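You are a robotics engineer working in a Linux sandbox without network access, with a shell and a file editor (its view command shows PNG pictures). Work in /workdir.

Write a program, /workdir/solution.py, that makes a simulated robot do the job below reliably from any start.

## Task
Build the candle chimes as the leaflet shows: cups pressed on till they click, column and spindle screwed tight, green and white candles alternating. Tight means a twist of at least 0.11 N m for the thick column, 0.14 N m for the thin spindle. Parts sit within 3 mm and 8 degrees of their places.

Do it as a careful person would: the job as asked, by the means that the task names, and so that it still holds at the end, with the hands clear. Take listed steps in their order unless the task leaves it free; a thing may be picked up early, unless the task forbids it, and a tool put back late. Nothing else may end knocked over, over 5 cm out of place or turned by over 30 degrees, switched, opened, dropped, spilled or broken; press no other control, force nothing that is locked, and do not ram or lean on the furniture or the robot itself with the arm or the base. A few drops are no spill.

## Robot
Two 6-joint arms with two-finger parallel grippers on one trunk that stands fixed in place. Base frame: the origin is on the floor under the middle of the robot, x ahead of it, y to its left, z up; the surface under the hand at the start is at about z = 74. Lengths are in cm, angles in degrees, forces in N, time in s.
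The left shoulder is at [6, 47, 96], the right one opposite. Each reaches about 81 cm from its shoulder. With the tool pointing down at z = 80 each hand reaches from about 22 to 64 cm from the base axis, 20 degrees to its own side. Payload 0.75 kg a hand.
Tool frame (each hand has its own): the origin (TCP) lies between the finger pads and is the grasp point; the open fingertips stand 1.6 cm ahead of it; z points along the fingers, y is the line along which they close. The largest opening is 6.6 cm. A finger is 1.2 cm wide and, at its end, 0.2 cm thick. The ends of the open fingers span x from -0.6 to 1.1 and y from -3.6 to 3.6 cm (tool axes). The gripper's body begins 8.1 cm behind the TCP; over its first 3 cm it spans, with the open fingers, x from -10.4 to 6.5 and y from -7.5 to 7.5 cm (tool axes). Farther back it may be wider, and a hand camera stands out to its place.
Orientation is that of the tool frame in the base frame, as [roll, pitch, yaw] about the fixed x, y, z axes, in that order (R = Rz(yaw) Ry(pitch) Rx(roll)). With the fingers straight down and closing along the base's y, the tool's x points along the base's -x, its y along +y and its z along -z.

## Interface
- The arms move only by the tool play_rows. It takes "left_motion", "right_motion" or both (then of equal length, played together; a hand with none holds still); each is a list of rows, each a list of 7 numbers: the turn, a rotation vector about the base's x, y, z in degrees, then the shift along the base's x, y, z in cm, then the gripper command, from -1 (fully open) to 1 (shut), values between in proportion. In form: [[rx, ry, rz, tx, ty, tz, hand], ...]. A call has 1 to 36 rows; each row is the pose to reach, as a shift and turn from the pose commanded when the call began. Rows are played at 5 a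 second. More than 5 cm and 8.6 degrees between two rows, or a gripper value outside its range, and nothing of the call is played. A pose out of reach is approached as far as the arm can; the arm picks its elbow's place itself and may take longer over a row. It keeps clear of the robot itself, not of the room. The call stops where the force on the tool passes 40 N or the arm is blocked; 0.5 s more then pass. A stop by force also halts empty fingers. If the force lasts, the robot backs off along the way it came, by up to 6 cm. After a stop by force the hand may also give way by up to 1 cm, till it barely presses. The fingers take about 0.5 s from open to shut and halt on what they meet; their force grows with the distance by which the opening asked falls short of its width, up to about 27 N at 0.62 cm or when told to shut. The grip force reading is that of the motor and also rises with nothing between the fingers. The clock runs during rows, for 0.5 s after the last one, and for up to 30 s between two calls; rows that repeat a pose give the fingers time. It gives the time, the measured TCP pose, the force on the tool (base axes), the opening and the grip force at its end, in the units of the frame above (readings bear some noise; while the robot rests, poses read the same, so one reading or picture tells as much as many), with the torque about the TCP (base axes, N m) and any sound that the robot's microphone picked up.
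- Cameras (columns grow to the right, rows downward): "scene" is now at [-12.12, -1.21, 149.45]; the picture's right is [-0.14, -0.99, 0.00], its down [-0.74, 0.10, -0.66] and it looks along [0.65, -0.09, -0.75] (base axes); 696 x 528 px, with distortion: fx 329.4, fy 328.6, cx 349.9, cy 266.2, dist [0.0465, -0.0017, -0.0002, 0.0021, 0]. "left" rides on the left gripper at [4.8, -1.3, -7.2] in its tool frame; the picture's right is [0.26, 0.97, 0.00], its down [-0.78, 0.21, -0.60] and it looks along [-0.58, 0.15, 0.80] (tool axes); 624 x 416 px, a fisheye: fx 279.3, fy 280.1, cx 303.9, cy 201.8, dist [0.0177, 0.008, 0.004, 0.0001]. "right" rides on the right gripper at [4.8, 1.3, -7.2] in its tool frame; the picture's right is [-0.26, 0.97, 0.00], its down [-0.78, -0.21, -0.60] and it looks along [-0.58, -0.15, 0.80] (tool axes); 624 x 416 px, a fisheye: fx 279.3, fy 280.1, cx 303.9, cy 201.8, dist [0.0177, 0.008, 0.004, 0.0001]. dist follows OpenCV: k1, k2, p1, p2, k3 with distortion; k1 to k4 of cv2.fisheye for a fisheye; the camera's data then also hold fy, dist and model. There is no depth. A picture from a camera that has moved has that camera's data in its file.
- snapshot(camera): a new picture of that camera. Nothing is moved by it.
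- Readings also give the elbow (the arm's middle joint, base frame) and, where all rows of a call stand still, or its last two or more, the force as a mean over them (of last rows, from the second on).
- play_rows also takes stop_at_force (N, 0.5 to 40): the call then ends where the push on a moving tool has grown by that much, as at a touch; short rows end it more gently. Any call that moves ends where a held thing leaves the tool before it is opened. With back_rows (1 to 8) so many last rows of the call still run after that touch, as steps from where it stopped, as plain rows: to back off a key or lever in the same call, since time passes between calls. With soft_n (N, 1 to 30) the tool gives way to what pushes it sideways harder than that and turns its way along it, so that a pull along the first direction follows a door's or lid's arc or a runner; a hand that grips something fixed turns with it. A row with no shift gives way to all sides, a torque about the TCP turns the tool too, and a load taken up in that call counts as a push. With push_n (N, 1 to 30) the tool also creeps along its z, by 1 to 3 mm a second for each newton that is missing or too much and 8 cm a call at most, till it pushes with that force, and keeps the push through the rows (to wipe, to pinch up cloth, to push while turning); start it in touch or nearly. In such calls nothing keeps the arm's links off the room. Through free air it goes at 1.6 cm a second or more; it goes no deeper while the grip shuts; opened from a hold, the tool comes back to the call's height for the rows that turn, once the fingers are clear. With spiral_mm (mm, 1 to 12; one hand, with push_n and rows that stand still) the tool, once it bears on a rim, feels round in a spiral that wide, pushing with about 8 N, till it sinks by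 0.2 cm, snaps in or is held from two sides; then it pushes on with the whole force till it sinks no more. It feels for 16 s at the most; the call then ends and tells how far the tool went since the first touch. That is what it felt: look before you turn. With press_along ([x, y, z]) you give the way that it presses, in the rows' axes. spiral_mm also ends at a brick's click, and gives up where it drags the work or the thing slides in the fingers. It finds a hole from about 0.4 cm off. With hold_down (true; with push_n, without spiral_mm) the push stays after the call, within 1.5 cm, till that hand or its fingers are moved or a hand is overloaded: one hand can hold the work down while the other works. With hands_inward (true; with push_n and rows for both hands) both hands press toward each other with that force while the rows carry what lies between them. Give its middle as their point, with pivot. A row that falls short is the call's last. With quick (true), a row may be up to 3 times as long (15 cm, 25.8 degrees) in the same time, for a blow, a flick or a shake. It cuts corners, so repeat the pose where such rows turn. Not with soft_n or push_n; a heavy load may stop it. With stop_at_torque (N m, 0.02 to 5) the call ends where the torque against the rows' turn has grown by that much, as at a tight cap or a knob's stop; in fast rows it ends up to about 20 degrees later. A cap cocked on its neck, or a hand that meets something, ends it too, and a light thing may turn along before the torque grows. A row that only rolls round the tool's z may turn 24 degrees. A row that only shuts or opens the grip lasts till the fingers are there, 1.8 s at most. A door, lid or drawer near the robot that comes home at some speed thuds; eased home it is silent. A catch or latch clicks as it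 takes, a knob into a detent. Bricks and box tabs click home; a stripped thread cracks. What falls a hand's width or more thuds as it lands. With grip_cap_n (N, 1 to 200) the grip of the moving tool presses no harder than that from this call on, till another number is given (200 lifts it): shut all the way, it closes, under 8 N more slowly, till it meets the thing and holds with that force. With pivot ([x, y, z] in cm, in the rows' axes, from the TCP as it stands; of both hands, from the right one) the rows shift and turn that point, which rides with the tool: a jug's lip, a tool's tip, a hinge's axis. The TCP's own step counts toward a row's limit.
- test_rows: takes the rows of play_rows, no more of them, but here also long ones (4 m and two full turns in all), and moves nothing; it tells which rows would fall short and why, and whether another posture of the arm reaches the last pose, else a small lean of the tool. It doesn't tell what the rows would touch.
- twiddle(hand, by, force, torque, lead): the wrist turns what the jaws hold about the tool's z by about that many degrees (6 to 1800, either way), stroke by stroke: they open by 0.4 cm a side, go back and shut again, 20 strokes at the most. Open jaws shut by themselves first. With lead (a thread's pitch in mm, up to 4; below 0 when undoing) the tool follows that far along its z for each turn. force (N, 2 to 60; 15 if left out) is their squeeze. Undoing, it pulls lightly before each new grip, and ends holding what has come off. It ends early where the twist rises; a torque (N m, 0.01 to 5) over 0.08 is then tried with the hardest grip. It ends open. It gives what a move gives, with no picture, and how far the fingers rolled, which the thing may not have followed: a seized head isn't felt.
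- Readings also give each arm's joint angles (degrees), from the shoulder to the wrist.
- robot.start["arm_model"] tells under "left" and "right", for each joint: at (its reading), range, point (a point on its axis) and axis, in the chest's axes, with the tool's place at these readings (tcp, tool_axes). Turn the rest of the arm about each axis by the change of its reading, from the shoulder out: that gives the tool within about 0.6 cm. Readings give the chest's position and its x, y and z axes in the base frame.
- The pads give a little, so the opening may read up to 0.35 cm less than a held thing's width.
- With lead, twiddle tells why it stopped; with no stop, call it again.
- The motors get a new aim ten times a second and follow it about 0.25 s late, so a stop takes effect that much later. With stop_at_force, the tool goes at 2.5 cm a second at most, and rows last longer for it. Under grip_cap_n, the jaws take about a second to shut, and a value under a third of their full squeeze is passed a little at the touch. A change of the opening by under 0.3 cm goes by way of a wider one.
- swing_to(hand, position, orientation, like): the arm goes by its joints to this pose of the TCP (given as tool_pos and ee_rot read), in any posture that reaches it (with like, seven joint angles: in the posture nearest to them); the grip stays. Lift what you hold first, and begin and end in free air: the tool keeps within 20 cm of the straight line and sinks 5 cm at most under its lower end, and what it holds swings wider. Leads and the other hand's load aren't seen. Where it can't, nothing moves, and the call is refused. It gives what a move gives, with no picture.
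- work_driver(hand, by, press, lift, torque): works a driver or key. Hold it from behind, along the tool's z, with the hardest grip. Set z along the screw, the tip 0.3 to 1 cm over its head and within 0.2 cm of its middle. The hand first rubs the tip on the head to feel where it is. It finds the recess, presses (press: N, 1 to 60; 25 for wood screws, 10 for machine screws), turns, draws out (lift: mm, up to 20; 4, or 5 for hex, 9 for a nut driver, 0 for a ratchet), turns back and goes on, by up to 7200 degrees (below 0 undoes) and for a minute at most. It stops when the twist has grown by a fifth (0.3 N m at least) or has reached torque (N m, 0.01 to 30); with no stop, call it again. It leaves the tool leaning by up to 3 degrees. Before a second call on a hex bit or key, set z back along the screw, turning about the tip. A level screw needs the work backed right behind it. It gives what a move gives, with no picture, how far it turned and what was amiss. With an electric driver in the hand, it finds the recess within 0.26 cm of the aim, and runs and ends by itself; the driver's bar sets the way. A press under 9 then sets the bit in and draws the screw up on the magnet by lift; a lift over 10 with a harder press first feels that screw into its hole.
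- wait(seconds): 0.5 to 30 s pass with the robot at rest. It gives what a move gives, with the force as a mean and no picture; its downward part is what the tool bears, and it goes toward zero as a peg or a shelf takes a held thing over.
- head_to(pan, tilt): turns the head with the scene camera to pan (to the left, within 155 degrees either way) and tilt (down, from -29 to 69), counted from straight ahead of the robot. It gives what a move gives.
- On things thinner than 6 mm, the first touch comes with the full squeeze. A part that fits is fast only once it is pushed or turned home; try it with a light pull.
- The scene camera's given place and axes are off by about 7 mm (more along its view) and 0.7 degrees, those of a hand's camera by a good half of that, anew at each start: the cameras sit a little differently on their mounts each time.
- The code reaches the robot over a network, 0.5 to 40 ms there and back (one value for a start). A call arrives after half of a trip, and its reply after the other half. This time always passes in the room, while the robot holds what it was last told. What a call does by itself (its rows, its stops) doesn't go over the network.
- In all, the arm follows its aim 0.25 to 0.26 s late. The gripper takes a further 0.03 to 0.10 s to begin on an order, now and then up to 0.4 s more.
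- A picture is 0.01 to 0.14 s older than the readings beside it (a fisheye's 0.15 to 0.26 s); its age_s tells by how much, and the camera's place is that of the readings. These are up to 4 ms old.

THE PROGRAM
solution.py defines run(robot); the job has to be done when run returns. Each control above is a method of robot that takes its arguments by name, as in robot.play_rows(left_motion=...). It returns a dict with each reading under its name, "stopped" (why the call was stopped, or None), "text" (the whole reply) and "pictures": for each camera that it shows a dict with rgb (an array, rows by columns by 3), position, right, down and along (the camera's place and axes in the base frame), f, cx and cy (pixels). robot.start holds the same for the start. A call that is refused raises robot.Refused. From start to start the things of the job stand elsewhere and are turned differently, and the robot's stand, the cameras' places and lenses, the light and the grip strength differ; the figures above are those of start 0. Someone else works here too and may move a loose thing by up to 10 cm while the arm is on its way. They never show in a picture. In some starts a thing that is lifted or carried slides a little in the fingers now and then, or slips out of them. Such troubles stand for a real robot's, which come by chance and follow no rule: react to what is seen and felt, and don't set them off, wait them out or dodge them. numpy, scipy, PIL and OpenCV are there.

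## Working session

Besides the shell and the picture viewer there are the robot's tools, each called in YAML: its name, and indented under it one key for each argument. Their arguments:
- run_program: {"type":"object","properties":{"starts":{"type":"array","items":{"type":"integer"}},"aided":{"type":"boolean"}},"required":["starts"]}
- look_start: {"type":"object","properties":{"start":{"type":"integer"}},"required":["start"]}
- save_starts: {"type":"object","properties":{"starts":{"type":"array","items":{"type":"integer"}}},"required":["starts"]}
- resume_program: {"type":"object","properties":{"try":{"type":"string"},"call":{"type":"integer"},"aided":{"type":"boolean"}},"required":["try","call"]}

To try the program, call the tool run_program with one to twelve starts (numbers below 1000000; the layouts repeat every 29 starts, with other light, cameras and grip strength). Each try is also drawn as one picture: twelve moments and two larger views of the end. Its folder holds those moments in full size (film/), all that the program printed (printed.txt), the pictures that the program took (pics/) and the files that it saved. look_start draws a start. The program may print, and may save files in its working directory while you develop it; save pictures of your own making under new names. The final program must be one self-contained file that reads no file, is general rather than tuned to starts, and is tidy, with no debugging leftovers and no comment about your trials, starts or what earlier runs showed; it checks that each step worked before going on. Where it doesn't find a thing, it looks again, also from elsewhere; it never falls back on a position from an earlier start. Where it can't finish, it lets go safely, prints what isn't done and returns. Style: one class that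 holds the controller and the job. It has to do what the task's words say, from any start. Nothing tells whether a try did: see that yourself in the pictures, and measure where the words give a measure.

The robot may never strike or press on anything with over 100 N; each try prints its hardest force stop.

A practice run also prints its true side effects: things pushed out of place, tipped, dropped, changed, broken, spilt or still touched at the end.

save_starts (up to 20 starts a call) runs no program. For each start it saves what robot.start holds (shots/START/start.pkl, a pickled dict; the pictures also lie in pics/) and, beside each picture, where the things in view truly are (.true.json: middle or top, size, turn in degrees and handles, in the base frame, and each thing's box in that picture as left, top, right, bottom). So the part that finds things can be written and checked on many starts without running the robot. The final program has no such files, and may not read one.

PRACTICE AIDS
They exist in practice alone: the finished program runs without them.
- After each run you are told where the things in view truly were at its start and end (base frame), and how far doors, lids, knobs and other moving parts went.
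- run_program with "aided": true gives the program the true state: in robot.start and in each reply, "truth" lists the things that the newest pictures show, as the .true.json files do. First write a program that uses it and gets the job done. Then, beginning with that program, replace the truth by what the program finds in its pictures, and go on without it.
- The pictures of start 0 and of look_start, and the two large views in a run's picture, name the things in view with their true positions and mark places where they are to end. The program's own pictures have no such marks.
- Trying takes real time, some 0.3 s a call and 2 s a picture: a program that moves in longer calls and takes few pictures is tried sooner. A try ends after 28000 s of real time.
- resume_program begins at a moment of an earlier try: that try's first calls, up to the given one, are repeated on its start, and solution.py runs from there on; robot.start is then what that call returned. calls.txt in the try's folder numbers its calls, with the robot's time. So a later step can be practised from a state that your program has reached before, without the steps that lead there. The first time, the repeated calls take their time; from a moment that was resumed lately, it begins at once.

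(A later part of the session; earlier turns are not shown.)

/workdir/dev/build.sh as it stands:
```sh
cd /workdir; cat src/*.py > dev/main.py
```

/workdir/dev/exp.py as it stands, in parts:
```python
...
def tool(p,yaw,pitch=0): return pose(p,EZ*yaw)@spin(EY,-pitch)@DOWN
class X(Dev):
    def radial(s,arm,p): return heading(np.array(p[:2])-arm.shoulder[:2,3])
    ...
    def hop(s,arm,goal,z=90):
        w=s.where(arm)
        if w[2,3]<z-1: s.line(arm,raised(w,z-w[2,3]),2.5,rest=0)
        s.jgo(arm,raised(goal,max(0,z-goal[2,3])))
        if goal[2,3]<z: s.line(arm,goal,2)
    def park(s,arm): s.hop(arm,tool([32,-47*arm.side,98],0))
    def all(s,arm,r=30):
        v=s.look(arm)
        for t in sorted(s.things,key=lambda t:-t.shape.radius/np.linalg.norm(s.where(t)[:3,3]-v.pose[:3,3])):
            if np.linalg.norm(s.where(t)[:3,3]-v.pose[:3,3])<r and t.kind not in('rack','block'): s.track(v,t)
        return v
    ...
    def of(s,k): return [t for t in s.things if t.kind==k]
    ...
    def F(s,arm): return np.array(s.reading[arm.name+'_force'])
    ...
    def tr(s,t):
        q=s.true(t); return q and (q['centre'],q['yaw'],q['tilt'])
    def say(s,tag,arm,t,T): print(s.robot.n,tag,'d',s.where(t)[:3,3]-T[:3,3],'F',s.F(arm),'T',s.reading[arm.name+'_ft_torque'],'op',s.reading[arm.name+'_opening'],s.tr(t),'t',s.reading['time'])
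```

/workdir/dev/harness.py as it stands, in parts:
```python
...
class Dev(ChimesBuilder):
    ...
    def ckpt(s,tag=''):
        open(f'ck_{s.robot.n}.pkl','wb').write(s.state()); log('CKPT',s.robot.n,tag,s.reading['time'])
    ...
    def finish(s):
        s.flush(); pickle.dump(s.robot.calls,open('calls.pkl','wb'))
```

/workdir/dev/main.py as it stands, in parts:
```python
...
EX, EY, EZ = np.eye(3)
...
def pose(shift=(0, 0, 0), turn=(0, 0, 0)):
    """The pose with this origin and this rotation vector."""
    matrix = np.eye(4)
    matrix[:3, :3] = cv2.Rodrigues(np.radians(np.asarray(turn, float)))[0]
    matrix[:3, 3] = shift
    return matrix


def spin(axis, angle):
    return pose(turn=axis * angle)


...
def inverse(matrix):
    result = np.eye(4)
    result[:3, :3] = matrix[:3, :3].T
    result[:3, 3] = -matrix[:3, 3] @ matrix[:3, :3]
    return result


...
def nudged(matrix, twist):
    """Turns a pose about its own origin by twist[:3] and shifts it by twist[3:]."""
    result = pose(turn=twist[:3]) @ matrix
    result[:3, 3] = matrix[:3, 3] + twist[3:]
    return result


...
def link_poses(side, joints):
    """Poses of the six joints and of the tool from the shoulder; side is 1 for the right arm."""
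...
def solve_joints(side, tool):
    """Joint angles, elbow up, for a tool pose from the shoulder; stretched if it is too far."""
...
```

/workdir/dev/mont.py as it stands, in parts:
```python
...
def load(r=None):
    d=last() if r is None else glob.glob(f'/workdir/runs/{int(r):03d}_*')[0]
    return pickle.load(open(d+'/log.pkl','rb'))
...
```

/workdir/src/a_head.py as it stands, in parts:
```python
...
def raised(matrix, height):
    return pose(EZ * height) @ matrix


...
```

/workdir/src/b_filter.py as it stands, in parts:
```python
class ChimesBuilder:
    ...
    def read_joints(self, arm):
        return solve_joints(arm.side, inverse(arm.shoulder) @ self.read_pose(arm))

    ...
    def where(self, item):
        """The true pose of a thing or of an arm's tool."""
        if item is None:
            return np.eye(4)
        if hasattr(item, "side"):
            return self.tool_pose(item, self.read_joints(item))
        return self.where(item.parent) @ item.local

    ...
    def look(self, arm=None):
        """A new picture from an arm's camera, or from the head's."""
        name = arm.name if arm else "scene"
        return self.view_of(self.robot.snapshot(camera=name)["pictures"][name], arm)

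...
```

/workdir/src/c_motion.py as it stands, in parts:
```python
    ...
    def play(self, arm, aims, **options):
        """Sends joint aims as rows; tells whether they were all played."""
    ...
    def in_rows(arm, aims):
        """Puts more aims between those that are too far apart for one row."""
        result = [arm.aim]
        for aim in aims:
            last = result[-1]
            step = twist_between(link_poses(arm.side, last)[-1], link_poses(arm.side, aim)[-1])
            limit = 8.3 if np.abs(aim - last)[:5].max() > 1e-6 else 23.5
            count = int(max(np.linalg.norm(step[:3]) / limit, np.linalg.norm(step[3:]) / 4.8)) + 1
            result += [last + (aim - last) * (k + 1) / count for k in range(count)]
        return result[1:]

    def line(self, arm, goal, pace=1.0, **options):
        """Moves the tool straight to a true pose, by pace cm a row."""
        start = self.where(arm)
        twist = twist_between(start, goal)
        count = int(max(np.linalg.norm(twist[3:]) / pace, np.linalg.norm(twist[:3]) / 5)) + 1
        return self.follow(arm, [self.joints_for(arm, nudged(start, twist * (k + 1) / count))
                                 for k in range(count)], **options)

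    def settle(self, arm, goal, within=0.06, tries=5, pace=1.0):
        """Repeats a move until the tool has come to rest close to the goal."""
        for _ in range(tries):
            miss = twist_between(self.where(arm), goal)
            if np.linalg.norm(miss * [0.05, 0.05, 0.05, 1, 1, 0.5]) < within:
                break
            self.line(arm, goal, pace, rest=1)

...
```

```bash
cd /workdir && cat > dev/t8.py <<'EOF'
import sys,pickle; sys.path.insert(0,'/workdir/dev')
from main import *
np.set_printoptions(precision=2,suppress=True,linewidth=200)
c=pickle.load(open(sys.argv[1]+'/calls.pkl','rb'))
sh=pose([6,47,96]); cmd=None; rows=[]
for n,k,kw,r in c:
    if k=='swing_to' and kw['hand']=='left':
        a=kw['orientation']; cmd=pose(kw['position'],EZ*a[2])@spin(EY,a[1])@spin(EX,a[0])
    elif k=='play_rows' and 'left_motion' in kw: cmd=nudged(cmd,np.array(kw['left_motion'][-1][:6]))
    else: continue
    aim=solve_joints(-1,inverse(sh)@cmd); q=np.delete(r['left_joint angles'],2)
    a=r['left_ee_rot']; P=pose(r['left_tool_pos'],EZ*a[2])@spin(EY,a[1])@spin(EX,a[0]); q2=solve_joints(-1,inverse(sh)@P)
    Ls=link_poses(-1,q); F=np.array(r.get('left_mean force',r['left_force'])); T=np.array(r['left_ft_torque'])
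    ax=[-EZ,EY,EY,-EZ,EY,-EZ]
    tau=np.array([(Ls[i][:3,:3]@ax[i])@(T+np.cross(Ls[-1][:3,3]-Ls[i][:3,3],F)/100) for i in range(6)])
    rows.append((q2-aim,tau))
    if int(sys.argv[2])<=n<int(sys.argv[3]): print(n,'lag',q2-aim,'tau',tau,'dq',q-q2)
A=np.array(rows)
for j in range(6):
    p=np.polyfit(A[:,1,j],A[:,0,j],1); print(j,p,np.std(A[:,0,j]-np.polyval(p,A[:,1,j])))
EOF
python dev/t8.py runs/012_start18 20 44
```

```text
20 lag [-0.14  0.31  0.23 -0.   -0.06 -0.08] tau [-0.07 -0.44  1.58 -0.13  1.52 -0.07] dq [ 0.03 -0.01  0.06  0.01  0.07 -0.05]
21 lag [-0.17  0.25  0.38 -0.06 -0.14 -0.11] tau [-0.16 -1.88 -1.1  -0.1  -0.02 -0.01] dq [ 0.   -0.01  0.04  0.01 -0.01 -0.08]
22 lag [-0.22  0.3   0.36  0.   -0.14 -0.29] tau [-0.27 -0.76  0.62 -0.16  0.82 -0.06] dq [-0.01 -0.02  0.01 -0.02  0.03  0.04]
23 lag [-0.21  0.27  0.28  0.04 -0.22 -0.32] tau [-0.47  0.23  1.51 -0.28  1.12 -0.07] dq [ 0.02 -0.05  0.02 -0.01  0.04  0.01]
24 lag [-0.18  0.37  0.31 -0.03  0.37 -0.27] tau [-0.81  1.85  5.04 -0.26  3.6  -0.  ] dq [ 0.03  0.09 -0.07 -0.    0.1   0.  ]
25 lag [-0.15  0.46  0.14 -0.1   0.37 -0.24] tau [-0.62 -0.2   1.42 -0.14  1.5  -0.01] dq [ 0.04  0.04 -0.06  0.01  0.04 -0.09]
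26 lag [-0.02  0.4   0.26 -0.21  0.02 -0.1 ] tau [ 0.02 -2.89 -2.75  0.06 -0.99 -0.02] dq [-0.05  0.04 -0.03  0.05  0.02 -0.09]
27 lag [-0.08  0.33  0.26 -0.16  0.01 -0.19] tau [ 0.08 -0.97  0.32 -0.08  0.62 -0.05] dq [-0.05  0.05 -0.1   0.04  0.08 -0.06]
28 lag [-0.14  0.37  0.09 -0.22  0.06 -0.25] tau [-0.13 -1.69 -0.72 -0.08  0.26  0.  ] dq [ 0.05 -0.05  0.02  0.04 -0.03 -0.06]
29 lag [-0.2   0.4   0.16 -0.17 -0.12 -0.35] tau [ 0.25 -1.13  0.17 -0.05  0.71 -0.07] dq [ 0.05  0.06 -0.12 -0.07  0.09 -0.02]
30 lag [-0.12  0.37  0.13 -0.25 -0.13 -0.26] tau [-0.5  -2.57 -2.12 -0.21 -0.66 -0.04] dq [ 0.01  0.03 -0.14  0.06  0.04 -0.07]
31 lag [ 0.18  1.36  0.58 -0.06 -0.08  0.07] tau [ 0.38 -0.47 -1.37  0.16 -0.88  0.04] dq [ 0.01  0.04 -0.09  0.07  0.19 -0.1 ]
32 lag [ 0.14  2.38  0.86  0.11  0.03 -0.02] tau [-0.32  1.4  -0.25  0.01 -0.72  0.05] dq [ 0.04  0.02 -0.07 -0.    0.08 -0.01]
33 lag [0.25 3.12 0.32 0.11 0.34 0.17] tau [ 0.11  3.13  0.78  0.12 -0.72  0.06] dq [-0.06  0.08 -0.04 -0.01  0.07 -0.1 ]
34 lag [0.17 2.84 0.35 0.19 0.08 0.09] tau [ 0.61  0.16 -3.06  0.31 -2.77  0.06] dq [-0.02  0.02 -0.1  -0.03  0.09 -0.06]
35 lag [0.14 2.91 0.29 0.28 0.24 0.05] tau [ 0.45  2.33 -0.15  0.17 -1.25  0.04] dq [-0.03  0.01  0.01 -0.05 -0.01  0.04]
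36 lag [0.15 2.93 0.34 0.14 0.26 0.13] tau [ 0.51  1.73 -0.44  0.23 -1.18  0.03] dq [ 0.02 -0.05  0.02 -0.05  0.03  0.02]
37 lag [0.19 2.97 0.23 0.09 0.31 0.21] tau [0.02 3.81 2.66 0.08 0.54 0.03] dq [-0.06 -0.03 -0.    0.06  0.04 -0.1 ]
38 lag [ 0.18  2.96  0.26 -0.04  0.37  0.26] tau [ 0.56  2.54  0.2   0.25 -0.96  0.04] dq [ 0.01  0.04  0.02 -0.05  0.04 -0.09]
39 lag [ 0.15  2.99 -0.04  0.04  0.42  0.23] tau [0.21 3.62 2.63 0.14 0.59 0.09] dq [-0.   -0.03 -0.02 -0.07  0.15  0.  ]
40 lag [ 0.17  2.96  0.16 -0.11  0.14  0.31] tau [ 0.64  0.55 -2.1   0.16 -2.15 -0.02] dq [ 0.04  0.06 -0.15 -0.06  0.19 -0.02]
41 lag [ 0.12  3.05  0.06 -0.02  0.32  0.25] tau [ 0.44  1.39 -1.88  0.08 -2.47  0.  ] dq [ 0.05  0.03  0.01  0.01  0.07 -0.  ]
42 lag [ 0.14  2.99  0.03 -0.24  0.4   0.27] tau [-0.24  0.3  -3.21 -0.05 -2.98 -0.01] dq [-0.01 -0.05 -0.01 -0.01 -0.05 -0.06]
43 lag [ 0.2   2.95  0.22 -0.18  0.32  0.33] tau [-0.29  0.61 -2.65 -0.06 -2.68  0.01] dq [-0.01  0.05 -0.14 -0.01  0.09 -0.06]
0 [ 0.21 -0.03] 0.11589974457740368
1 [0.45 1.24] 0.6252552717691751
2 [0.06 0.36] 0.26742151381174845
3 [ 0.57 -0.  ] 0.12409108180776304
4 [0.03 0.06] 0.2601400310647534
5 [ 1.46 -0.11] 0.19203077014956965
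```

```bash
cd /workdir && cat > solution.py <<'EOF'
import sys; sys.path.insert(0,'/workdir/dev')
from exp import *
def run(robot):
    s=X(robot,'/workdir/runs/011_start18/ck_47.pkl')
    try:
        L,R=s.arms; foot=s.of('foot')[0]; c=s.of('column')[0]
        T=lambda:raised(s.where(foot),1.38)
        for k in range(7):
            s.reading=s.robot.twiddle(hand='left',by=180,lead=1.0,torque=0.2); s.say('tw',L,c,T()); print('   foot',s.tr(foot),s.read_joints(L))
        s.look(L); s.look()
    finally: s.finish()
EOF
```

```text
(no output)
```

resume_program:
  try: "011_start18"
  call: 31
  aided: true

```text
start 18: the program ran to its end; ended at 84 s after 9 calls; force stops 0; side effects: none; picture: runs/013_start18/film.png
truly, at the start (base frame, cm): chimes foot middle [33.2, -5.0, 75.1], turned -56.0 degrees; green chime candle middle [41.4, 27.7, 77.6], turned -112.0 degrees; white chime candle middle [39.5, 23.0, 77.6], turned -112.0 degrees; green chime candle middle [37.6, 18.4, 77.6], turned -112.0 degrees; white chime candle middle [35.8, 13.8, 77.6], turned -112.0 degrees; bell bar middle [35.3, -34.7, 76.0], turned 148.0 degrees; bell middle [26.1, -31.4, 75.3], turned -82.0 degrees; bell middle [23.3, -46.2, 75.3], turned -164.0 degrees; fan wheel middle [42.5, -55.1, 75.7], turned 84.0 degrees; clover striker middle [49.0, -16.8, 79.0], turned -84.0 degrees; clover striker middle [49.6, -22.8, 79.0], turned -84.0 degrees; candle cup middle [52.5, 26.7, 75.4], turned -18.0 degrees; candle cup middle [50.8, 39.7, 75.4], turned 127.0 degrees; candle cup middle [29.4, 11.6, 75.4], turned 151.0 degrees; candle cup middle [21.3, 12.1, 75.4], turned 22.0 degrees; thick column middle [56.4, 17.0, 77.8], turned -156.0 degrees
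truly, at the end (base frame, cm): chimes foot middle [33.2, -5.0, 75.1], turned -56.0 degrees; green chime candle middle [41.4, 27.7, 77.6], turned -112.0 degrees; white chime candle middle [39.5, 23.0, 77.6], turned -112.0 degrees; green chime candle middle [37.6, 18.4, 77.6], turned -112.0 degrees; white chime candle middle [35.8, 13.8, 77.6], turned -112.0 degrees; bell bar middle [35.3, -34.7, 76.0], turned 148.0 degrees; bell middle [26.1, -31.4, 75.3], turned -82.0 degrees; bell middle [23.3, -46.2, 75.3], turned -164.0 degrees; fan wheel middle [42.5, -55.1, 75.7], turned 84.0 degrees; clover striker middle [49.0, -16.8, 79.0], turned -84.0 degrees; clover striker middle [49.6, -22.8, 79.0], turned -84.0 degrees; candle cup middle [52.5, 26.7, 75.4], turned -18.0 degrees; candle cup middle [50.8, 39.7, 75.4], turned 127.0 degrees; candle cup middle [29.4, 11.6, 75.4], turned 151.0 degrees; candle cup middle [21.3, 12.1, 75.4], turned 22.0 degrees; thick column middle [62.9, 15.5, 75.1], turned 76.0 degrees
48   >> ['heard: thud', 'fingers rolled: 150.0', 'strokes: 2', 'stopped: the grip shut on nothing']
48 tw d [22.56 22.43  5.91] F [ 23.7 -13.6  -1.5] T [0.09, 0.25, 0.02] op 0.0 None t 71.5
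   foot ([33.2, -5.0, 75.1], -56.0, 0) [  30.84   61.98   26.18   -0.28   94.68 -173.49]
49   >> ['fingers rolled: 0.0', 'strokes: 0', 'stopped: the jaws are shut, and hold nothing']
49 tw d [22.56 22.43  5.95] F [ 20.8 -13.3  -1.7] T [0.06, 0.28, -0.05] op 0.0 None t 73.5
   foot ([33.2, -5.0, 75.1], -56.0, 0) [  30.84   61.99   26.09   -0.28   94.77 -173.49]
50   >> ['fingers rolled: 0.0', 'strokes: 0', 'stopped: the jaws are shut, and hold nothing']
50 tw d [22.57 22.43  6.  ] F [ 18.7 -11.   -0.9] T [0.04, 0.24, -0.01] op 0.0 None t 75.5
   foot ([33.2, -5.0, 75.1], -56.0, 0) [  30.84   62.07   25.84   -0.28   94.94 -173.5 ]
51   >> ['fingers rolled: 0.0', 'strokes: 0', 'stopped: the jaws are shut, and hold nothing']
51 tw d [22.58 22.43  6.04] F [ 17.3 -10.3  -1.3] T [0.04, 0.21, 0.0] op 0.0 None t 77.5
   foot ([33.2, -5.0, 75.1], -56.0, 0) [  30.84   61.83   26.22   -0.29   94.7  -173.49]
52   >> ['fingers rolled: 0.0', 'strokes: 0', 'stopped: the jaws are shut, and hold nothing']
52 tw d [22.59 22.43  6.1 ] F [16.2 -8.9 -1.5] T [0.03, 0.18, 0.01] op 0.0 None t 79.5
   foot ([33.2, -5.0, 75.1], -56.0, 0) [  30.84   61.91   25.95   -0.29   94.9  -173.5 ]
53   >> ['fingers rolled: 0.0', 'strokes: 0', 'stopped: the jaws are shut, and hold nothing']
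53 tw d [22.6  22.39  6.17] F [15.2 -8.7 -2.3] T [0.0, 0.17, 0.0] op 0.0 None t 81.5
   foot ([33.2, -5.0, 75.1], -56.0, 0) [  30.87   61.89   25.85   -0.3    94.91 -173.47]
54   >> ['fingers rolled: 0.0', 'strokes: 0', 'stopped: the jaws are shut, and hold nothing']
54 tw d [22.61 22.38  6.22] F [12.9 -8.7 -1.7] T [0.04, 0.1, 0.04] op 0.0 None t 83.5
   foot ([33.2, -5.0, 75.1], -56.0, 0) [  30.86   61.96   25.6    -0.3    95.09 -173.47]
```

```bash
cd /workdir && head -3 runs/011_start18/calls.txt; tail -5 runs/011_start18/calls.txt
```

```text
1 1.8 s swing_to
2 3.5 s swing_to
3 6.4 s play_rows
46 71.5 s play_rows
47 72.9 s play_rows
48 74.4 s play_rows
49 76.3 s play_rows
50 76.3 s snapshot
```

resume_program:
  try: "011_start18"
  call: 47
  aided: true

```text
start 18: the program ran to its end; ended at 135 s after 9 calls; force stops 0; side effects: chime foot is still touched; chime column is still touched; picture: runs/014_start18/film.png
truly, at the start (base frame, cm): chimes foot middle [33.2, -5.0, 75.1], turned -56.0 degrees; green chime candle middle [41.4, 27.7, 77.6], turned -112.0 degrees; white chime candle middle [39.5, 23.0, 77.6], turned -112.0 degrees; green chime candle middle [37.6, 18.4, 77.6], turned -112.0 degrees; white chime candle middle [35.8, 13.8, 77.6], turned -112.0 degrees; bell bar middle [35.3, -34.7, 76.0], turned 148.0 degrees; bell middle [26.1, -31.4, 75.3], turned -82.0 degrees; bell middle [23.3, -46.2, 75.3], turned -164.0 degrees; fan wheel middle [42.5, -55.1, 75.7], turned 84.0 degrees; clover striker middle [49.0, -16.8, 79.0], turned -84.0 degrees; clover striker middle [49.6, -22.8, 79.0], turned -84.0 degrees; candle cup middle [52.5, 26.7, 75.4], turned -18.0 degrees; candle cup middle [50.8, 39.7, 75.4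], turned 127.0 degrees; candle cup middle [29.4, 11.6, 75.4], turned 151.0 degrees; candle cup middle [21.3, 12.1, 75.4], turned 22.0 degrees; thick column middle [56.4, 17.0, 77.8], turned -156.0 degrees
truly, at the end (base frame, cm): chimes foot middle [33.6, -6.0, 75.1], turned -81.0 degrees; white chime candle middle [35.8, 13.8, 77.6], turned -112.0 degrees; bell bar middle [35.3, -34.7, 76.0], turned 148.0 degrees; bell middle [26.1, -31.4, 75.3], turned -82.0 degrees; bell middle [23.3, -46.2, 75.3], turned -164.0 degrees; fan wheel middle [42.5, -55.1, 75.7], turned 84.0 degrees; clover striker middle [49.0, -16.8, 79.0], turned -84.0 degrees; clover striker middle [49.6, -22.8, 79.0], turned -84.0 degrees; candle cup middle [52.5, 26.7, 75.4], turned -18.0 degrees; candle cup middle [50.8, 39.7, 75.4], turned 127.0 degrees; candle cup middle [29.4, 11.6, 75.4], turned 151.0 degrees; candle cup middle [21.3, 12.1, 75.4], turned 22.0 degrees; thick column middle [33.6, -6.0, 79.5], turned 70.0 degrees; thin spindle middle [38.8, -26.4, 78.3], turned 30.0 degrees; striker block middle [49.2, -19.8, 75.7], turned -84.0 degrees; candle block middle [38.6, 20.7, 74.9], turned -112.0 degrees
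48   >> ['fingers rolled: 103.0', 'strokes: 7', 'stopped: the arm has no room for the strokes']
48 tw d [-0.28 -0.11 -2.84] F [-5.5 11.5  0.9] T [-0.27, -0.03, 0.01] op 2.23 ([33.5, -6.0, 79.5], 70.0, 0) t 102.4
   foot ([33.5, -6.0, 75.1], -81.0, 0) [  63.2    68.89   28.76   -1.02   84.36 -174.4 ]
49   >> ['fingers rolled: 1.0', 'strokes: 1', 'stopped: the grip shut on nothing']
49 tw d [-0.41  0.08 -2.89] F [ 3.4 -9.   4.4] T [0.17, 0.3, 0.04] op 2.23 ([33.5, -6.0, 79.5], 70.0, 0) t 124.7
   foot ([33.5, -6.0, 75.1], -81.0, 0) [  63.61   67.77   31.14   -1.95   83.16 -175.15]
50   >> ['fingers rolled: 0.0', 'strokes: 0', 'stopped: the jaws are shut, and hold nothing']
50 tw d [-0.41  0.08 -2.89] F [ 2.4 -7.8  4.8] T [0.17, 0.26, 0.05] op 2.23 ([33.5, -6.0, 79.5], 70.0, 0) t 126.7
   foot ([33.5, -6.0, 75.1], -81.0, 0) [  63.61   67.77   31.14   -1.95   83.16 -175.15]
51   >> ['fingers rolled: 0.0', 'strokes: 0', 'stopped: the jaws are shut, and hold nothing']
51 tw d [-0.4   0.08 -2.89] F [ 2.1 -6.7  4.7] T [0.15, 0.28, 0.05] op 2.23 ([33.5, -6.0, 79.5], 70.0, 0) t 128.7
   foot ([33.6, -6.0, 75.1], -81.0, 0) [  63.61   67.79   31.09   -1.95   83.19 -175.16]
52   >> ['fingers rolled: 0.0', 'strokes: 0', 'stopped: the jaws are shut, and hold nothing']
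52 tw d [-0.4   0.08 -2.89] F [ 1.9 -5.8  4.5] T [0.2, 0.24, 0.04] op 2.23 ([33.6, -6.0, 79.5], 70.0, 0) t 130.7
   foot ([33.6, -6.0, 75.1], -81.0, 0) [  63.61   67.79   31.09   -1.95   83.19 -175.16]
53   >> ['fingers rolled: 0.0', 'strokes: 0', 'stopped: the jaws are shut, and hold nothing']
53 tw d [-0.4   0.08 -2.88] F [ 1.5 -5.8  5.3] T [0.17, 0.28, 0.02] op 2.23 ([33.6, -6.0, 79.5], 70.0, 0) t 132.7
   foot ([33.6, -6.0, 75.1], -81.0, 0) [  63.61   67.78   31.08   -1.95   83.2  -175.16]
54   >> ['fingers rolled: 0.0', 'strokes: 0', 'stopped: the jaws are shut, and hold nothing']
54 tw d [-0.4   0.08 -2.88] F [ 1.1 -3.6  4.7] T [0.1, 0.24, 0.05] op 2.23 ([33.6, -6.0, 79.5], 70.0, 0) t 134.8
   foot ([33.6, -6.0, 75.1], -81.0, 0) [  63.61   67.78   31.08   -1.95   83.2  -175.16]
```

```bash
cd /workdir && cat > solution.py <<'EOF'
import sys; sys.path.insert(0,'/workdir/dev')
from exp import *
def run(robot):
    s=X(robot,'/workdir/runs/011_start18/ck_47.pkl')
    try:
        L,R=s.arms; foot=s.of('foot')[0]; c=s.of('column')[0]
        T=lambda:raised(s.where(foot),1.38)
        def roll(q6):
            a=L.aim.copy(); a[5]=q6; s.play(L,s.in_rows(L,[a]))
            print(s.robot.n,'q6 %.1f'%s.read_joints(L)[5],'d',s.where(c)[:3,3]-T()[:3,3],'Tz',s.reading['left_ft_torque'][2],'op',s.reading['left_opening'],s.tr(c),s.tr(foot))
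        def grip(o): L.opening=o; s.play(L,[L.aim]*2)
        roll(160)
        for k in range(4):
            for q in (80,0,-80,-160): roll(q)
            s.ckpt()
            grip(3.6); roll(160); grip(0)
        s.look(L); s.look()
    finally: s.finish()
EOF
```

```text
(no output)
```

resume_program:
  try: "011_start18"
  call: 47
  aided: true

```text
start 18: the program crashed; ended at 81 s after 7 calls; force stops 0; side effects: none; picture: runs/015_start18/film.png
truly, at the start (base frame, cm): chimes foot middle [33.2, -5.0, 75.1], turned -56.0 degrees; green chime candle middle [41.4, 27.7, 77.6], turned -112.0 degrees; white chime candle middle [39.5, 23.0, 77.6], turned -112.0 degrees; green chime candle middle [37.6, 18.4, 77.6], turned -112.0 degrees; white chime candle middle [35.8, 13.8, 77.6], turned -112.0 degrees; bell bar middle [35.3, -34.7, 76.0], turned 148.0 degrees; bell middle [26.1, -31.4, 75.3], turned -82.0 degrees; bell middle [23.3, -46.2, 75.3], turned -164.0 degrees; fan wheel middle [42.5, -55.1, 75.7], turned 84.0 degrees; clover striker middle [49.0, -16.8, 79.0], turned -84.0 degrees; clover striker middle [49.6, -22.8, 79.0], turned -84.0 degrees; candle cup middle [52.5, 26.7, 75.4], turned -18.0 degrees; candle cup middle [50.8, 39.7, 75.4], turned 127.0 degrees; candle cup middle [29.4, 11.6, 75.4], turned 151.0 degrees; candle cup middle [21.3, 12.1, 75.4], turned 22.0 degrees; thick column middle [56.4, 17.0, 77.8], turned -156.0 degrees
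truly, at the end (base frame, cm): chimes foot middle [33.2, -5.0, 75.1], turned -55.0 degrees; green chime candle middle [37.6, 18.4, 77.6], turned -112.0 degrees; white chime candle middle [35.8, 13.8, 77.6], turned -112.0 degrees; bell bar middle [35.3, -34.7, 76.0], turned 148.0 degrees; bell middle [26.1, -31.4, 75.3], turned -82.0 degrees; bell middle [23.3, -46.2, 75.3], turned -164.0 degrees; fan wheel middle [42.5, -55.1, 75.7], turned 84.0 degrees; clover striker middle [49.0, -16.8, 79.0], turned -84.0 degrees; clover striker middle [49.6, -22.8, 79.0], turned -84.0 degrees; candle cup middle [52.5, 26.7, 75.4], turned -18.0 degrees; candle cup middle [29.4, 11.6, 75.4], turned 151.0 degrees; candle cup middle [21.3, 12.1, 75.4], turned 22.0 degrees; thick column middle [33.2, -5.0, 79.4], turned -146.0 degrees; thin spindle middle [38.8, -26.4, 78.3], turned 30.0 degrees; striker block middle [49.2, -19.8, 75.7], turned -84.0 degrees; candle block middle [38.6, 20.7, 74.9], turned -112.0 degrees
48 q6 159.1 d [-0.16  0.01  0.27] Tz -0.06 op 2.12 ([33.2, -5.0, 79.5], 175.0, 0) ([33.2, -5.0, 75.1], -55.0, 0)
49 q6 80.7 d [-0.19  0.07  0.25] Tz 0.01 op 2.07 ([33.2, -5.0, 79.5], 96.0, 0) ([33.2, -5.0, 75.1], -55.0, 0)
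50 q6 0.7 d [-0.08  0.09  0.24] Tz 0.03 op 2.07 ([33.2, -5.0, 79.5], 15.0, 0) ([33.2, -5.0, 75.1], -55.0, 0)
51 q6 -79.1 d [-0.05  0.01  0.23] Tz 0.02 op 2.07 ([33.2, -5.0, 79.4], -65.0, 0) ([33.2, -5.0, 75.1], -55.0, 0)
52 q6 -159.5 d [-0.11 -0.03  0.19] Tz 0.04 op 2.07 ([33.2, -5.0, 79.4], -145.0, 0) ([33.2, -5.0, 75.1], -55.0, 0)
Traceback (most recent call last):
  File "solution.py", line 16, in run
    grip(3.6); roll(160); grip(0)
               ~~~~^^^^^
  File "solution.py", line 9, in roll
    a=L.aim.copy(); a[5]=q6; s.play(L,s.in_rows(L,[a]))
                             ~~~~~~^^^^^^^^^^^^^^^^^^^^
  File "/workdir/dev/main.py", line 612, in play
    self.reading = self.robot.play_rows(**{arm.name + "_motion": rows}, **options)
                   ~~~~~~~~~~~~~~~~~~~~^^^^^^^^^^^^^^^^^^^^^^^^^^^^^^^^^^^^^^^^^^^
  File "/workdir/dev/harness.py", line 16, in f
    r=getattr(s.r,k)(**kw); s.n+=1; s.truth=r.get('truth')
Refused: row 1 steps farther than a row can; nothing moved
```

```bash
cd /workdir && python -c "
import pickle,numpy as np
c=pickle.load(open('runs/015_start18/calls.pkl','rb'))
for n,k,kw,r in c: print(n,np.round(kw['left_motion'][0],3),len(kw['left_motion']),r['left_tool_pos'],r['left_ee_rot'],r['left_force'],r['left_opening'],r['left_grip_force'],r['time'])
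"
sed -i 's/s.play(L,s.in_rows(L,\[a\]))/s.play(L,s.in_rows(L,[a]),quick=True)/; s/        roll(160)$/        for q in (20,40,80,120,160): roll(q)/' solution.py
```

```text
48 [-0.346  0.482 22.822  0.     0.     0.     1.   ] 7 [33.1, -5.35, 80.4] [-179.6, 0.0, -83.7] [-1.2, 2.1, 2.9] 2.12 21.4 74.8
49 [  0.303  -0.422 -19.993   0.      0.     -0.      1.   ] 4 [33.05, -5.33, 80.37] [-179.9, 0.2, -162.0] [-11.8, 22.0, -1.4] 2.07 21.0 76.1
50 [  0.303  -0.422 -19.993   0.      0.      0.      1.   ] 4 [33.11, -5.3, 80.36] [179.7, -0.1, 118.0] [6.0, -15.2, 10.7] 2.07 20.7 77.4
51 [  0.303  -0.422 -19.993   0.      0.      0.      1.   ] 4 [33.15, -5.31, 80.35] [179.9, -0.3, 38.2] [6.6, -14.1, 6.1] 2.07 21.0 78.7
52 [  0.303  -0.422 -19.993   0.      0.      0.      1.   ] 4 [33.14, -5.34, 80.32] [-179.8, -0.5, -42.3] [-1.7, 1.9, 1.2] 2.07 20.9 80.1
53 [ 0.     0.     0.     0.     0.     0.    -0.091] 2 [33.14, -5.34, 80.31] [-179.8, -0.4, -42.6] [-2.1, 4.1, 0.7] 3.56 0.1 81.2
```

resume_program:
  try: "011_start18"
  call: 47
  aided: true

```text
start 18: the program crashed; ended at 83 s after 11 calls; force stops 0; side effects: none; picture: runs/016_start18/film.png
truly, at the start (base frame, cm): chimes foot middle [33.2, -5.0, 75.1], turned -56.0 degrees; green chime candle middle [41.4, 27.7, 77.6], turned -112.0 degrees; white chime candle middle [39.5, 23.0, 77.6], turned -112.0 degrees; green chime candle middle [37.6, 18.4, 77.6], turned -112.0 degrees; white chime candle middle [35.8, 13.8, 77.6], turned -112.0 degrees; bell bar middle [35.3, -34.7, 76.0], turned 148.0 degrees; bell middle [26.1, -31.4, 75.3], turned -82.0 degrees; bell middle [23.3, -46.2, 75.3], turned -164.0 degrees; fan wheel middle [42.5, -55.1, 75.7], turned 84.0 degrees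; clover striker middle [49.0, -16.8, 79.0], turned -84.0 degrees; clover striker middle [49.6, -22.8, 79.0], turned -84.0 degrees; candle cup middle [52.5, 26.7, 75.4], turned -18.0 degrees; candle cup middle [50.8, 39.7, 75.4], turned 127.0 degrees; candle cup middle [29.4, 11.6, 75.4], turned 151.0 degrees; candle cup middle [21.3, 12.1, 75.4], turned 22.0 degrees; thick column middle [56.4, 17.0, 77.8], turned -156.0 degrees
truly, at the end (base frame, cm): chimes foot middle [33.1, -5.0, 75.1], turned -55.0 degrees; green chime candle middle [37.6, 18.4, 77.6], turned -112.0 degrees; white chime candle middle [35.8, 13.8, 77.6], turned -112.0 degrees; bell bar middle [35.3, -34.7, 76.0], turned 148.0 degrees; bell middle [26.1, -31.4, 75.3], turned -82.0 degrees; bell middle [23.3, -46.2, 75.3], turned -164.0 degrees; fan wheel middle [42.5, -55.1, 75.7], turned 84.0 degrees; clover striker middle [49.0, -16.8, 79.0], turned -84.0 degrees; clover striker middle [49.6, -22.8, 79.0], turned -84.0 degrees; candle cup middle [52.5, 26.7, 75.4], turned -18.0 degrees; candle cup middle [29.4, 11.6, 75.4], turned 151.0 degrees; candle cup middle [21.3, 12.1, 75.4], turned 22.0 degrees; thick column middle [33.1, -5.0, 79.4], turned -145.0 degrees; thin spindle middle [38.8, -26.4, 78.3], turned 30.0 degrees; striker block middle [49.2, -19.8, 75.7], turned -84.0 degrees; candle block middle [38.6, 20.7, 74.9], turned -112.0 degrees
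48 q6 18.2 d [0.   0.06 0.33] Tz -0.25 op 2.14 ([33.2, -4.9, 79.5], 174.0, 0) ([33.2, -4.9, 75.1], -56.0, 0)
49 q6 38.9 d [0.06 0.06 0.33] Tz -0.16 op 2.09 ([33.2, -4.9, 79.5], 174.0, 0) ([33.2, -4.9, 75.1], -56.0, 0)
50 q6 77.9 d [0.24 0.19 0.33] Tz -0.27 op 2.12 ([33.2, -5.0, 79.5], 174.0, 0) ([33.2, -4.9, 75.1], -56.0, 0)
51 q6 118.6 d [0.09 0.42 0.12] Tz -0.24 op 2.16 ([33.2, -5.0, 79.5], 175.0, 0) ([33.2, -5.0, 75.1], -55.0, 0)
52 q6 158.9 d [-0.21  0.1   0.07] Tz -0.07 op 2.09 ([33.2, -5.0, 79.5], 175.0, 0) ([33.2, -5.0, 75.1], -55.0, 0)
53 q6 80.9 d [-0.03  0.1   0.06] Tz 0.03 op 2.07 ([33.2, -5.0, 79.5], 96.0, 0) ([33.2, -5.0, 75.1], -55.0, 0)
54 q6 0.8 d [-0.08 -0.06  0.03] Tz 0.04 op 2.07 ([33.1, -5.0, 79.5], 16.0, 0) ([33.1, -5.0, 75.1], -55.0, 0)
55 q6 -79.5 d [-0.25 -0.05  0.  ] Tz 0.02 op 2.07 ([33.2, -5.0, 79.4], -65.0, 0) ([33.1, -5.0, 75.1], -55.0, 0)
56 q6 -159.2 d [-0.27  0.09 -0.02] Tz -0.01 op 2.07 ([33.2, -5.0, 79.4], -145.0, 0) ([33.1, -5.0, 75.1], -55.0, 0)
Traceback (most recent call last):
  File "solution.py", line 16, in run
    grip(3.6); roll(160); grip(0)
               ~~~~^^^^^
  File "solution.py", line 9, in roll
    a=L.aim.copy(); a[5]=q6; s.play(L,s.in_rows(L,[a]),quick=True)
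                             ~~~~~~^^^^^^^^^^^^^^^^^^^^^^^^^^^^^^^
  File "/workdir/dev/main.py", line 612, in play
    self.reading = self.robot.play_rows(**{arm.name + "_motion": rows}, **options)
                   ~~~~~~~~~~~~~~~~~~~~^^^^^^^^^^^^^^^^^^^^^^^^^^^^^^^^^^^^^^^^^^^
  File "/workdir/dev/harness.py", line 16, in f
    r=getattr(s.r,k)(**kw); s.n+=1; s.truth=r.get('truth')
Refused: row 1 steps farther than a row can; nothing moved
```

```bash
cd /workdir && python - <<'EOF'
import re
p='src/c_motion.py'; s=open(p).read()
s=s.replace("count = int(max(np.linalg.norm(step[:3]) / limit, np.linalg.norm(step[3:]) / 4.8)) + 1","turn = max(np.linalg.norm(step[:3]), *abs(aim - last))\n            count = int(max(turn / limit, np.linalg.norm(step[3:]) / 4.8)) + 1")
open(p,'w').write(s)
EOF
sh dev/build.sh
cat > solution.py <<'EOF'
import sys; sys.path.insert(0,'/workdir/dev')
from exp import *
def run(robot):
    s=X(robot,'/workdir/runs/011_start18/ck_47.pkl')
    try:
        L,R=s.arms; foot=s.of('foot')[0]; c=s.of('column')[0]
        T=lambda:raised(s.where(foot),1.38)
        def roll(q6):
            a=L.aim.copy(); a[5]=q6; s.play(L,s.in_rows(L,[a]))
            print(s.robot.n,'q6 %.1f'%s.read_joints(L)[5],'d',s.where(c)[:3,3]-T()[:3,3],'Tz',s.reading['left_ft_torque'][2],'op',s.reading['left_opening'],s.tr(c),s.tr(foot))
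        def grip(o): L.opening=o; s.play(L,[L.aim]*2)
        roll(-160)
        for k in range(4):
            grip(3.6); roll(160); grip(0); s.ckpt()
            for q in (80,0,-80,-160): roll(q)
        s.look(L); s.look()
    finally: s.finish()
EOF
```

```text
(no output)
```

resume_program:
  try: "011_start18"
  call: 47
  aided: true

```text
start 18: the program ran to its end; ended at 122 s after 35 calls; force stops 0; side effects: chime column is still touched; picture: runs/017_start18/film.png
truly, at the start (base frame, cm): chimes foot middle [33.2, -5.0, 75.1], turned -56.0 degrees; green chime candle middle [41.4, 27.7, 77.6], turned -112.0 degrees; white chime candle middle [39.5, 23.0, 77.6], turned -112.0 degrees; green chime candle middle [37.6, 18.4, 77.6], turned -112.0 degrees; white chime candle middle [35.8, 13.8, 77.6], turned -112.0 degrees; bell bar middle [35.3, -34.7, 76.0], turned 148.0 degrees; bell middle [26.1, -31.4, 75.3], turned -82.0 degrees; bell middle [23.3, -46.2, 75.3], turned -164.0 degrees; fan wheel middle [42.5, -55.1, 75.7], turned 84.0 degrees; clover striker middle [49.0, -16.8, 79.0], turned -84.0 degrees; clover striker middle [49.6, -22.8, 79.0], turned -84.0 degrees; candle cup middle [52.5, 26.7, 75.4], turned -18.0 degrees; candle cup middle [50.8, 39.7, 75.4], turned 127.0 degrees; candle cup middle [29.4, 11.6, 75.4], turned 151.0 degrees; candle cup middle [21.3, 12.1, 75.4], turned 22.0 degrees; thick column middle [56.4, 17.0, 77.8], turned -156.0 degrees
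truly, at the end (base frame, cm): chimes foot middle [33.2, -4.8, 75.1], turned -57.0 degrees; white chime candle middle [39.5, 23.0, 77.6], turned -112.0 degrees; green chime candle middle [37.6, 18.4, 77.6], turned -112.0 degrees; white chime candle middle [35.8, 13.8, 77.6], turned -112.0 degrees; bell bar middle [35.3, -34.7, 76.0], turned 148.0 degrees; bell middle [26.1, -31.4, 75.3], turned -82.0 degrees; bell middle [23.3, -46.2, 75.3], turned -164.0 degrees; fan wheel middle [42.5, -55.1, 75.7], turned 84.0 degrees; clover striker middle [49.0, -16.8, 79.0], turned -84.0 degrees; clover striker middle [49.6, -22.8, 79.0], turned -84.0 degrees; candle cup middle [52.5, 26.7, 75.4], turned -18.0 degrees; candle cup middle [29.4, 11.6, 75.4], turned 151.0 degrees; candle cup middle [21.3, 12.1, 75.4], turned 22.0 degrees; thick column middle [33.2, -4.8, 79.2], turned 170.0 degrees; thin spindle middle [38.8, -26.4, 78.3], turned 30.0 degrees; striker block middle [49.2, -19.8, 75.7], turned -84.0 degrees
48 q6 -159.1 d [-0.16  0.08  0.29] Tz 0.07 op 2.09 ([33.2, -4.9, 79.5], 11.0, 0) ([33.2, -4.9, 75.1], -56.0, 0)
51 q6 159.3 d [-0.21  0.25 -0.2 ] Tz 0.01 op 3.61 ([33.2, -4.9, 79.5], 10.0, 0) ([33.2, -4.9, 75.1], -56.0, 0)
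53 q6 80.4 d [-0.    0.23 -0.2 ] Tz 0.08 op 2.12 ([33.2, -4.9, 79.4], -68.0, 0) ([33.2, -4.9, 75.1], -56.0, 0)
54 q6 0.9 d [-0.01 -0.01 -0.24] Tz 0.04 op 2.12 ([33.2, -4.9, 79.4], -148.0, 0) ([33.2, -4.9, 75.1], -56.0, 0)
55 q6 -79.6 d [-0.3   0.13 -0.23] Tz 0.06 op 2.12 ([33.1, -4.8, 79.4], 132.0, 0) ([33.1, -4.8, 75.1], -56.0, 0)
56 q6 -159.5 d [-0.34  0.32 -0.28] Tz 0.04 op 2.12 ([33.1, -4.8, 79.4], 53.0, 0) ([33.1, -4.8, 75.1], -56.0, 0)
59 q6 159.6 d [-0.01  0.12  0.07] Tz 0.03 op 3.61 ([33.1, -4.8, 79.4], 53.0, 0) ([33.1, -4.8, 75.1], -56.0, 0)
61 q6 80.9 d [-0.38  0.19  0.08] Tz 0.06 op 2.07 ([33.1, -4.8, 79.4], -25.0, 0) ([33.1, -4.8, 75.1], -56.0, 0)
62 q6 0.8 d [-0.19  0.38  0.05] Tz 0.03 op 2.07 ([33.2, -4.9, 79.3], -105.0, 0) ([33.2, -4.9, 75.1], -56.0, 0)
63 q6 -79.2 d [-0.01  0.28 -0.01] Tz 0.02 op 2.07 ([33.2, -4.9, 79.3], 175.0, 0) ([33.2, -4.9, 75.1], -56.0, 0)
64 q6 -159.5 d [-0.05  0.03 -0.  ] Tz 0.02 op 2.07 ([33.2, -4.9, 79.3], 94.0, 0) ([33.2, -4.9, 75.1], -56.0, 0)
67 q6 159.4 d [-0.11  0.1   0.06] Tz -0.01 op 3.56 ([33.2, -4.9, 79.3], 94.0, 0) ([33.2, -4.9, 75.1], -56.0, 0)
69 q6 80.8 d [-0.27  0.18 -0.04] Tz 0.03 op 2.12 ([33.2, -4.9, 79.3], 16.0, 0) ([33.2, -4.9, 75.1], -56.0, 0)
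70 q6 1.0 d [-0.14  0.27 -0.01] Tz 0.06 op 2.12 ([33.2, -4.9, 79.2], -64.0, 0) ([33.2, -4.9, 75.1], -56.0, 0)
71 q6 -79.6 d [-0.01  0.21 -0.06] Tz 0.06 op 2.12 ([33.2, -4.9, 79.2], -145.0, 0) ([33.2, -4.9, 75.1], -56.0, 0)
72 q6 -159.0 d [ 0.07 -0.08 -0.09] Tz 0.16 op 2.09 ([33.2, -4.8, 79.2], 170.0, 0) ([33.2, -4.8, 75.1], -57.0, 0)
75 q6 159.3 d [-0.12  0.21 -0.2 ] Tz -0.01 op 3.59 ([33.2, -4.8, 79.2], 170.0, 0) ([33.2, -4.8, 75.1], -57.0, 0)
77 q6 81.3 d [-0.18  0.24 -0.2 ] Tz 0.23 op 2.14 ([33.2, -4.8, 79.2], 170.0, 0) ([33.2, -4.8, 75.1], -57.0, 0)
78 q6 1.9 d [-0.06  0.18 -0.02] Tz 0.3 op 2.12 ([33.2, -4.8, 79.2], 170.0, 0) ([33.2, -4.8, 75.1], -57.0, 0)
79 q6 -79.0 d [-0.35 -0.02 -0.06] Tz 0.13 op 2.12 ([33.2, -4.8, 79.2], 170.0, 0) ([33.2, -4.8, 75.1], -57.0, 0)
80 q6 -158.5 d [-0.24  0.23 -0.23] Tz 0.2 op 2.14 ([33.2, -4.8, 79.2], 170.0, 0) ([33.2, -4.8, 75.1], -57.0, 0)
```

```bash
cd /workdir && cat > solution.py <<'EOF'
import sys; sys.path.insert(0,'/workdir/dev')
from exp import *
def run(robot):
    s=X(robot,'/workdir/runs/009_start18/ck_16.pkl')
    try:
        L,R=s.arms; foot=s.of('foot')[0]
        s.park(L); a=R
        p=s.where(foot)[:3,3]; yaw=s.radial(a,p)
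        G=lambda h,d=0,t=0:tool(s.where(foot)[:3,3]+EZ*(3.0+h)+d,yaw+t)@pose(-EX*.2)
        a.opening=3
        s.hop(a,G(4)); s.all(a,25); s.settle(a,G(1),.1); s.settle(a,G(0),.1,pace=.4)
        def st(tag): q=s.read_joints(a); print(s.robot.n,tag,'pos',s.where(a)[:3,3],'lag',q-a.aim,'F',s.F(a),s.reading['right_ft_torque'],s.reading['right_opening'],s.reading['right_grip_force'],s.tr(foot))
        s.line(a,G(2),.5,free=False); st('empty up'); s.settle(a,G(0),.1,pace=.4); st('down')
        s.grip(a,0,3); st('grip'); s.ckpt()
        s.line(a,G(0,EY*3),.5,free=False); st('drag y')
        s.line(a,G(0,EY*3+EX*3),.5,free=False); st('drag x')
        s.line(a,G(0,EY*3+EX*3,20),.5,free=False); st('turn')
        for h in (1,2,3,5,7):
            s.line(a,G(h,EY*3+EX*3,20),.5,free=False); st('lift')
        s.line(a,G(0,EY*5-EX*3,20),.5,free=False); st('set')
        s.grip(a,3); s.line(a,raised(s.where(a),6)); st('off'); s.look()
    finally: s.finish()
EOF
```

```text
(no output)
```

resume_program:
  try: "009_start18"
  call: 16
  aided: true

```text
start 18: the program ran to its end; ended at 83 s after 26 calls; force stops 0; side effects: none; picture: runs/018_start18/film.png
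truly, at the start (base frame, cm): chimes foot middle [33.2, -5.0, 75.1], turned -56.0 degrees; green chime candle middle [41.4, 27.7, 77.6], turned -112.0 degrees; white chime candle middle [39.5, 23.0, 77.6], turned -112.0 degrees; green chime candle middle [37.6, 18.4, 77.6], turned -112.0 degrees; white chime candle middle [35.8, 13.8, 77.6], turned -112.0 degrees; bell bar middle [35.3, -34.7, 76.0], turned 148.0 degrees; bell middle [26.1, -31.4, 75.3], turned -82.0 degrees; bell middle [23.3, -46.2, 75.3], turned -164.0 degrees; fan wheel middle [42.5, -55.1, 75.7], turned 84.0 degrees; clover striker middle [49.0, -16.8, 79.0], turned -84.0 degrees; clover striker middle [49.6, -22.8, 79.0], turned -84.0 degrees; candle cup middle [52.5, 26.7, 75.4], turned -18.0 degrees; candle cup middle [50.8, 39.7, 75.4], turned 127.0 degrees; candle cup middle [29.4, 11.6, 75.4], turned 151.0 degrees; candle cup middle [21.3, 12.1, 75.4], turned 22.0 degrees; thick column middle [56.4, 17.0, 77.8], turned -156.0 degrees
truly, at the end (base frame, cm): chimes foot middle [31.8, -1.0, 75.1], turned -58.0 degrees; green chime candle middle [41.4, 27.7, 77.6], turned -112.0 degrees; white chime candle middle [39.5, 23.0, 77.6], turned -112.0 degrees; green chime candle middle [37.6, 18.4, 77.6], turned -112.0 degrees; white chime candle middle [35.8, 13.8, 77.6], turned -112.0 degrees; bell bar middle [35.3, -34.7, 76.0], turned 148.0 degrees; bell middle [26.1, -31.4, 75.3], turned -82.0 degrees; bell middle [23.3, -46.2, 75.3], turned -164.0 degrees; fan wheel middle [42.5, -55.1, 75.7], turned 84.0 degrees; clover striker middle [49.0, -16.8, 79.0], turned -84.0 degrees; candle cup middle [52.5, 26.7, 75.4], turned -18.0 degrees; candle cup middle [50.8, 39.7, 75.4], turned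 127.0 degrees; candle cup middle [29.4, 11.6, 75.4], turned 151.0 degrees; candle cup middle [21.3, 12.1, 75.4], turned 22.0 degrees; thick column middle [56.4, 17.0, 77.8], turned -156.0 degrees; thin spindle middle [38.8, -26.4, 78.3], turned 30.0 degrees
24 empty up pos [33.19 -4.7  78.89] lag [ 0.03  2.8   0.49  0.03 -0.17 -0.1 ] F [ 0.3  0.9 -7.4] [0.26, -0.22, 0.03] 2.99 0.0 ([33.2, -5.0, 75.1], -56.0, 0)
29 down pos [33.14 -4.87 76.96] lag [ 0.12  0.26  0.78 -0.17 -0.04  0.08] F [-5.4 -8.   3.6] [-0.19, 0.17, -0.03] 2.99 0.1 ([33.2, -5.0, 75.1], -56.0, 0)
30 grip pos [33.2  -4.9  76.96] lag [-0.1   1.41  0.28  0.02 -0.08 -0.02] F [ 8.7 13.7 -0.9] [-0.31, 0.29, -0.04] 0.53 20.7 ([33.2, -5.0, 75.1], -56.0, 0)
31 drag y pos [33.67 -2.57 76.9 ] lag [-0.84  0.32  0.9  -0.61  0.7  -0.03] F [ -9.5 -26.3   7.3] [0.33, -0.05, -0.04] 0.53 21.2 ([33.7, -2.7, 75.1], -53.0, 0)
32 drag x pos [35.03 -1.58 76.9 ] lag [1.03 0.26 1.06 0.71 0.7  0.07] F [-20.1 -21.    6.8] [0.14, -0.29, -0.01] 0.53 21.0 ([35.0, -1.7, 75.1], -52.0, 0)
33 turn pos [35.18 -1.39 76.89] lag [1.01 1.36 0.88 0.91 0.85 0.14] F [-8.2 -3.2  2.2] [-0.51, 0.37, -0.07] 0.53 21.1 ([35.1, -1.7, 75.1], -53.0, 0)
34 lift pos [35.97 -2.12 77.08] lag [ 0.13  3.72  0.73  0.22  0.08 -0.06] F [ -6.8  -8.6 -14.9] [0.33, -0.21, 0.05] 0.53 21.2 ([36.0, -2.4, 75.3], -53.0, 1)
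35 lift pos [35.8  -2.25 77.22] lag [-0.1   4.7   0.58  0.11  0.06 -0.14] F [  1.9   1.5 -17.9] [0.16, -0.24, 0.08] 0.53 21.0 ([35.8, -2.6, 75.4], -53.0, 1)
36 lift pos [35.73 -2.53 77.26] lag [-0.07  5.49  1.01  0.12 -0.49 -0.06] F [  9.3  14.5 -22.2] [0.32, -0.32, 0.06] 0.53 20.7 ([35.7, -2.9, 75.5], -53.0, 2)
37 lift pos [35.23 -2.84 77.59] lag [ 0.02  7.19  1.18 -0.09 -0.43 -0.18] F [ 12.5  16.6 -28.7] [0.35, -0.22, 0.07] 0.53 20.8 ([35.2, -3.2, 75.8], -54.0, 3)
38   >> ['stops so far: 1', 'stopped in row 15 (right hand): the arm was blocked; the commanded pose is now the measured one']
38 lift pos [35.17 -3.36 77.87] lag [-0.03  1.57  0.19  0.02  0.05 -0.06] F [ 1.3  0.6 -6.9] [-0.22, 0.12, 0.04] 0.53 21.4 ([35.1, -3.8, 76.1], -54.0, 5)
39   >> ['stops so far: 1']
39 set pos [31.78 -0.72 76.9 ] lag [-1.82  3.05 -0.64 -0.96  1.25 -0.43] F [14.6 10.  -3.8] [-0.39, 0.37, 0.02] 0.53 21.0 ([31.8, -1.0, 75.1], -58.0, 0)
40   >> ['stops so far: 1']
41   >> ['stops so far: 1']
41 off pos [31.59 -0.67 82.83] lag [-0.11  3.09 -0.02 -0.06  0.21  0.04] F [ 0.9  1.5 -6.8] [0.29, -0.24, 0.02] 3.04 0.1 ([31.8, -1.0, 75.1], -58.0, 0)
```

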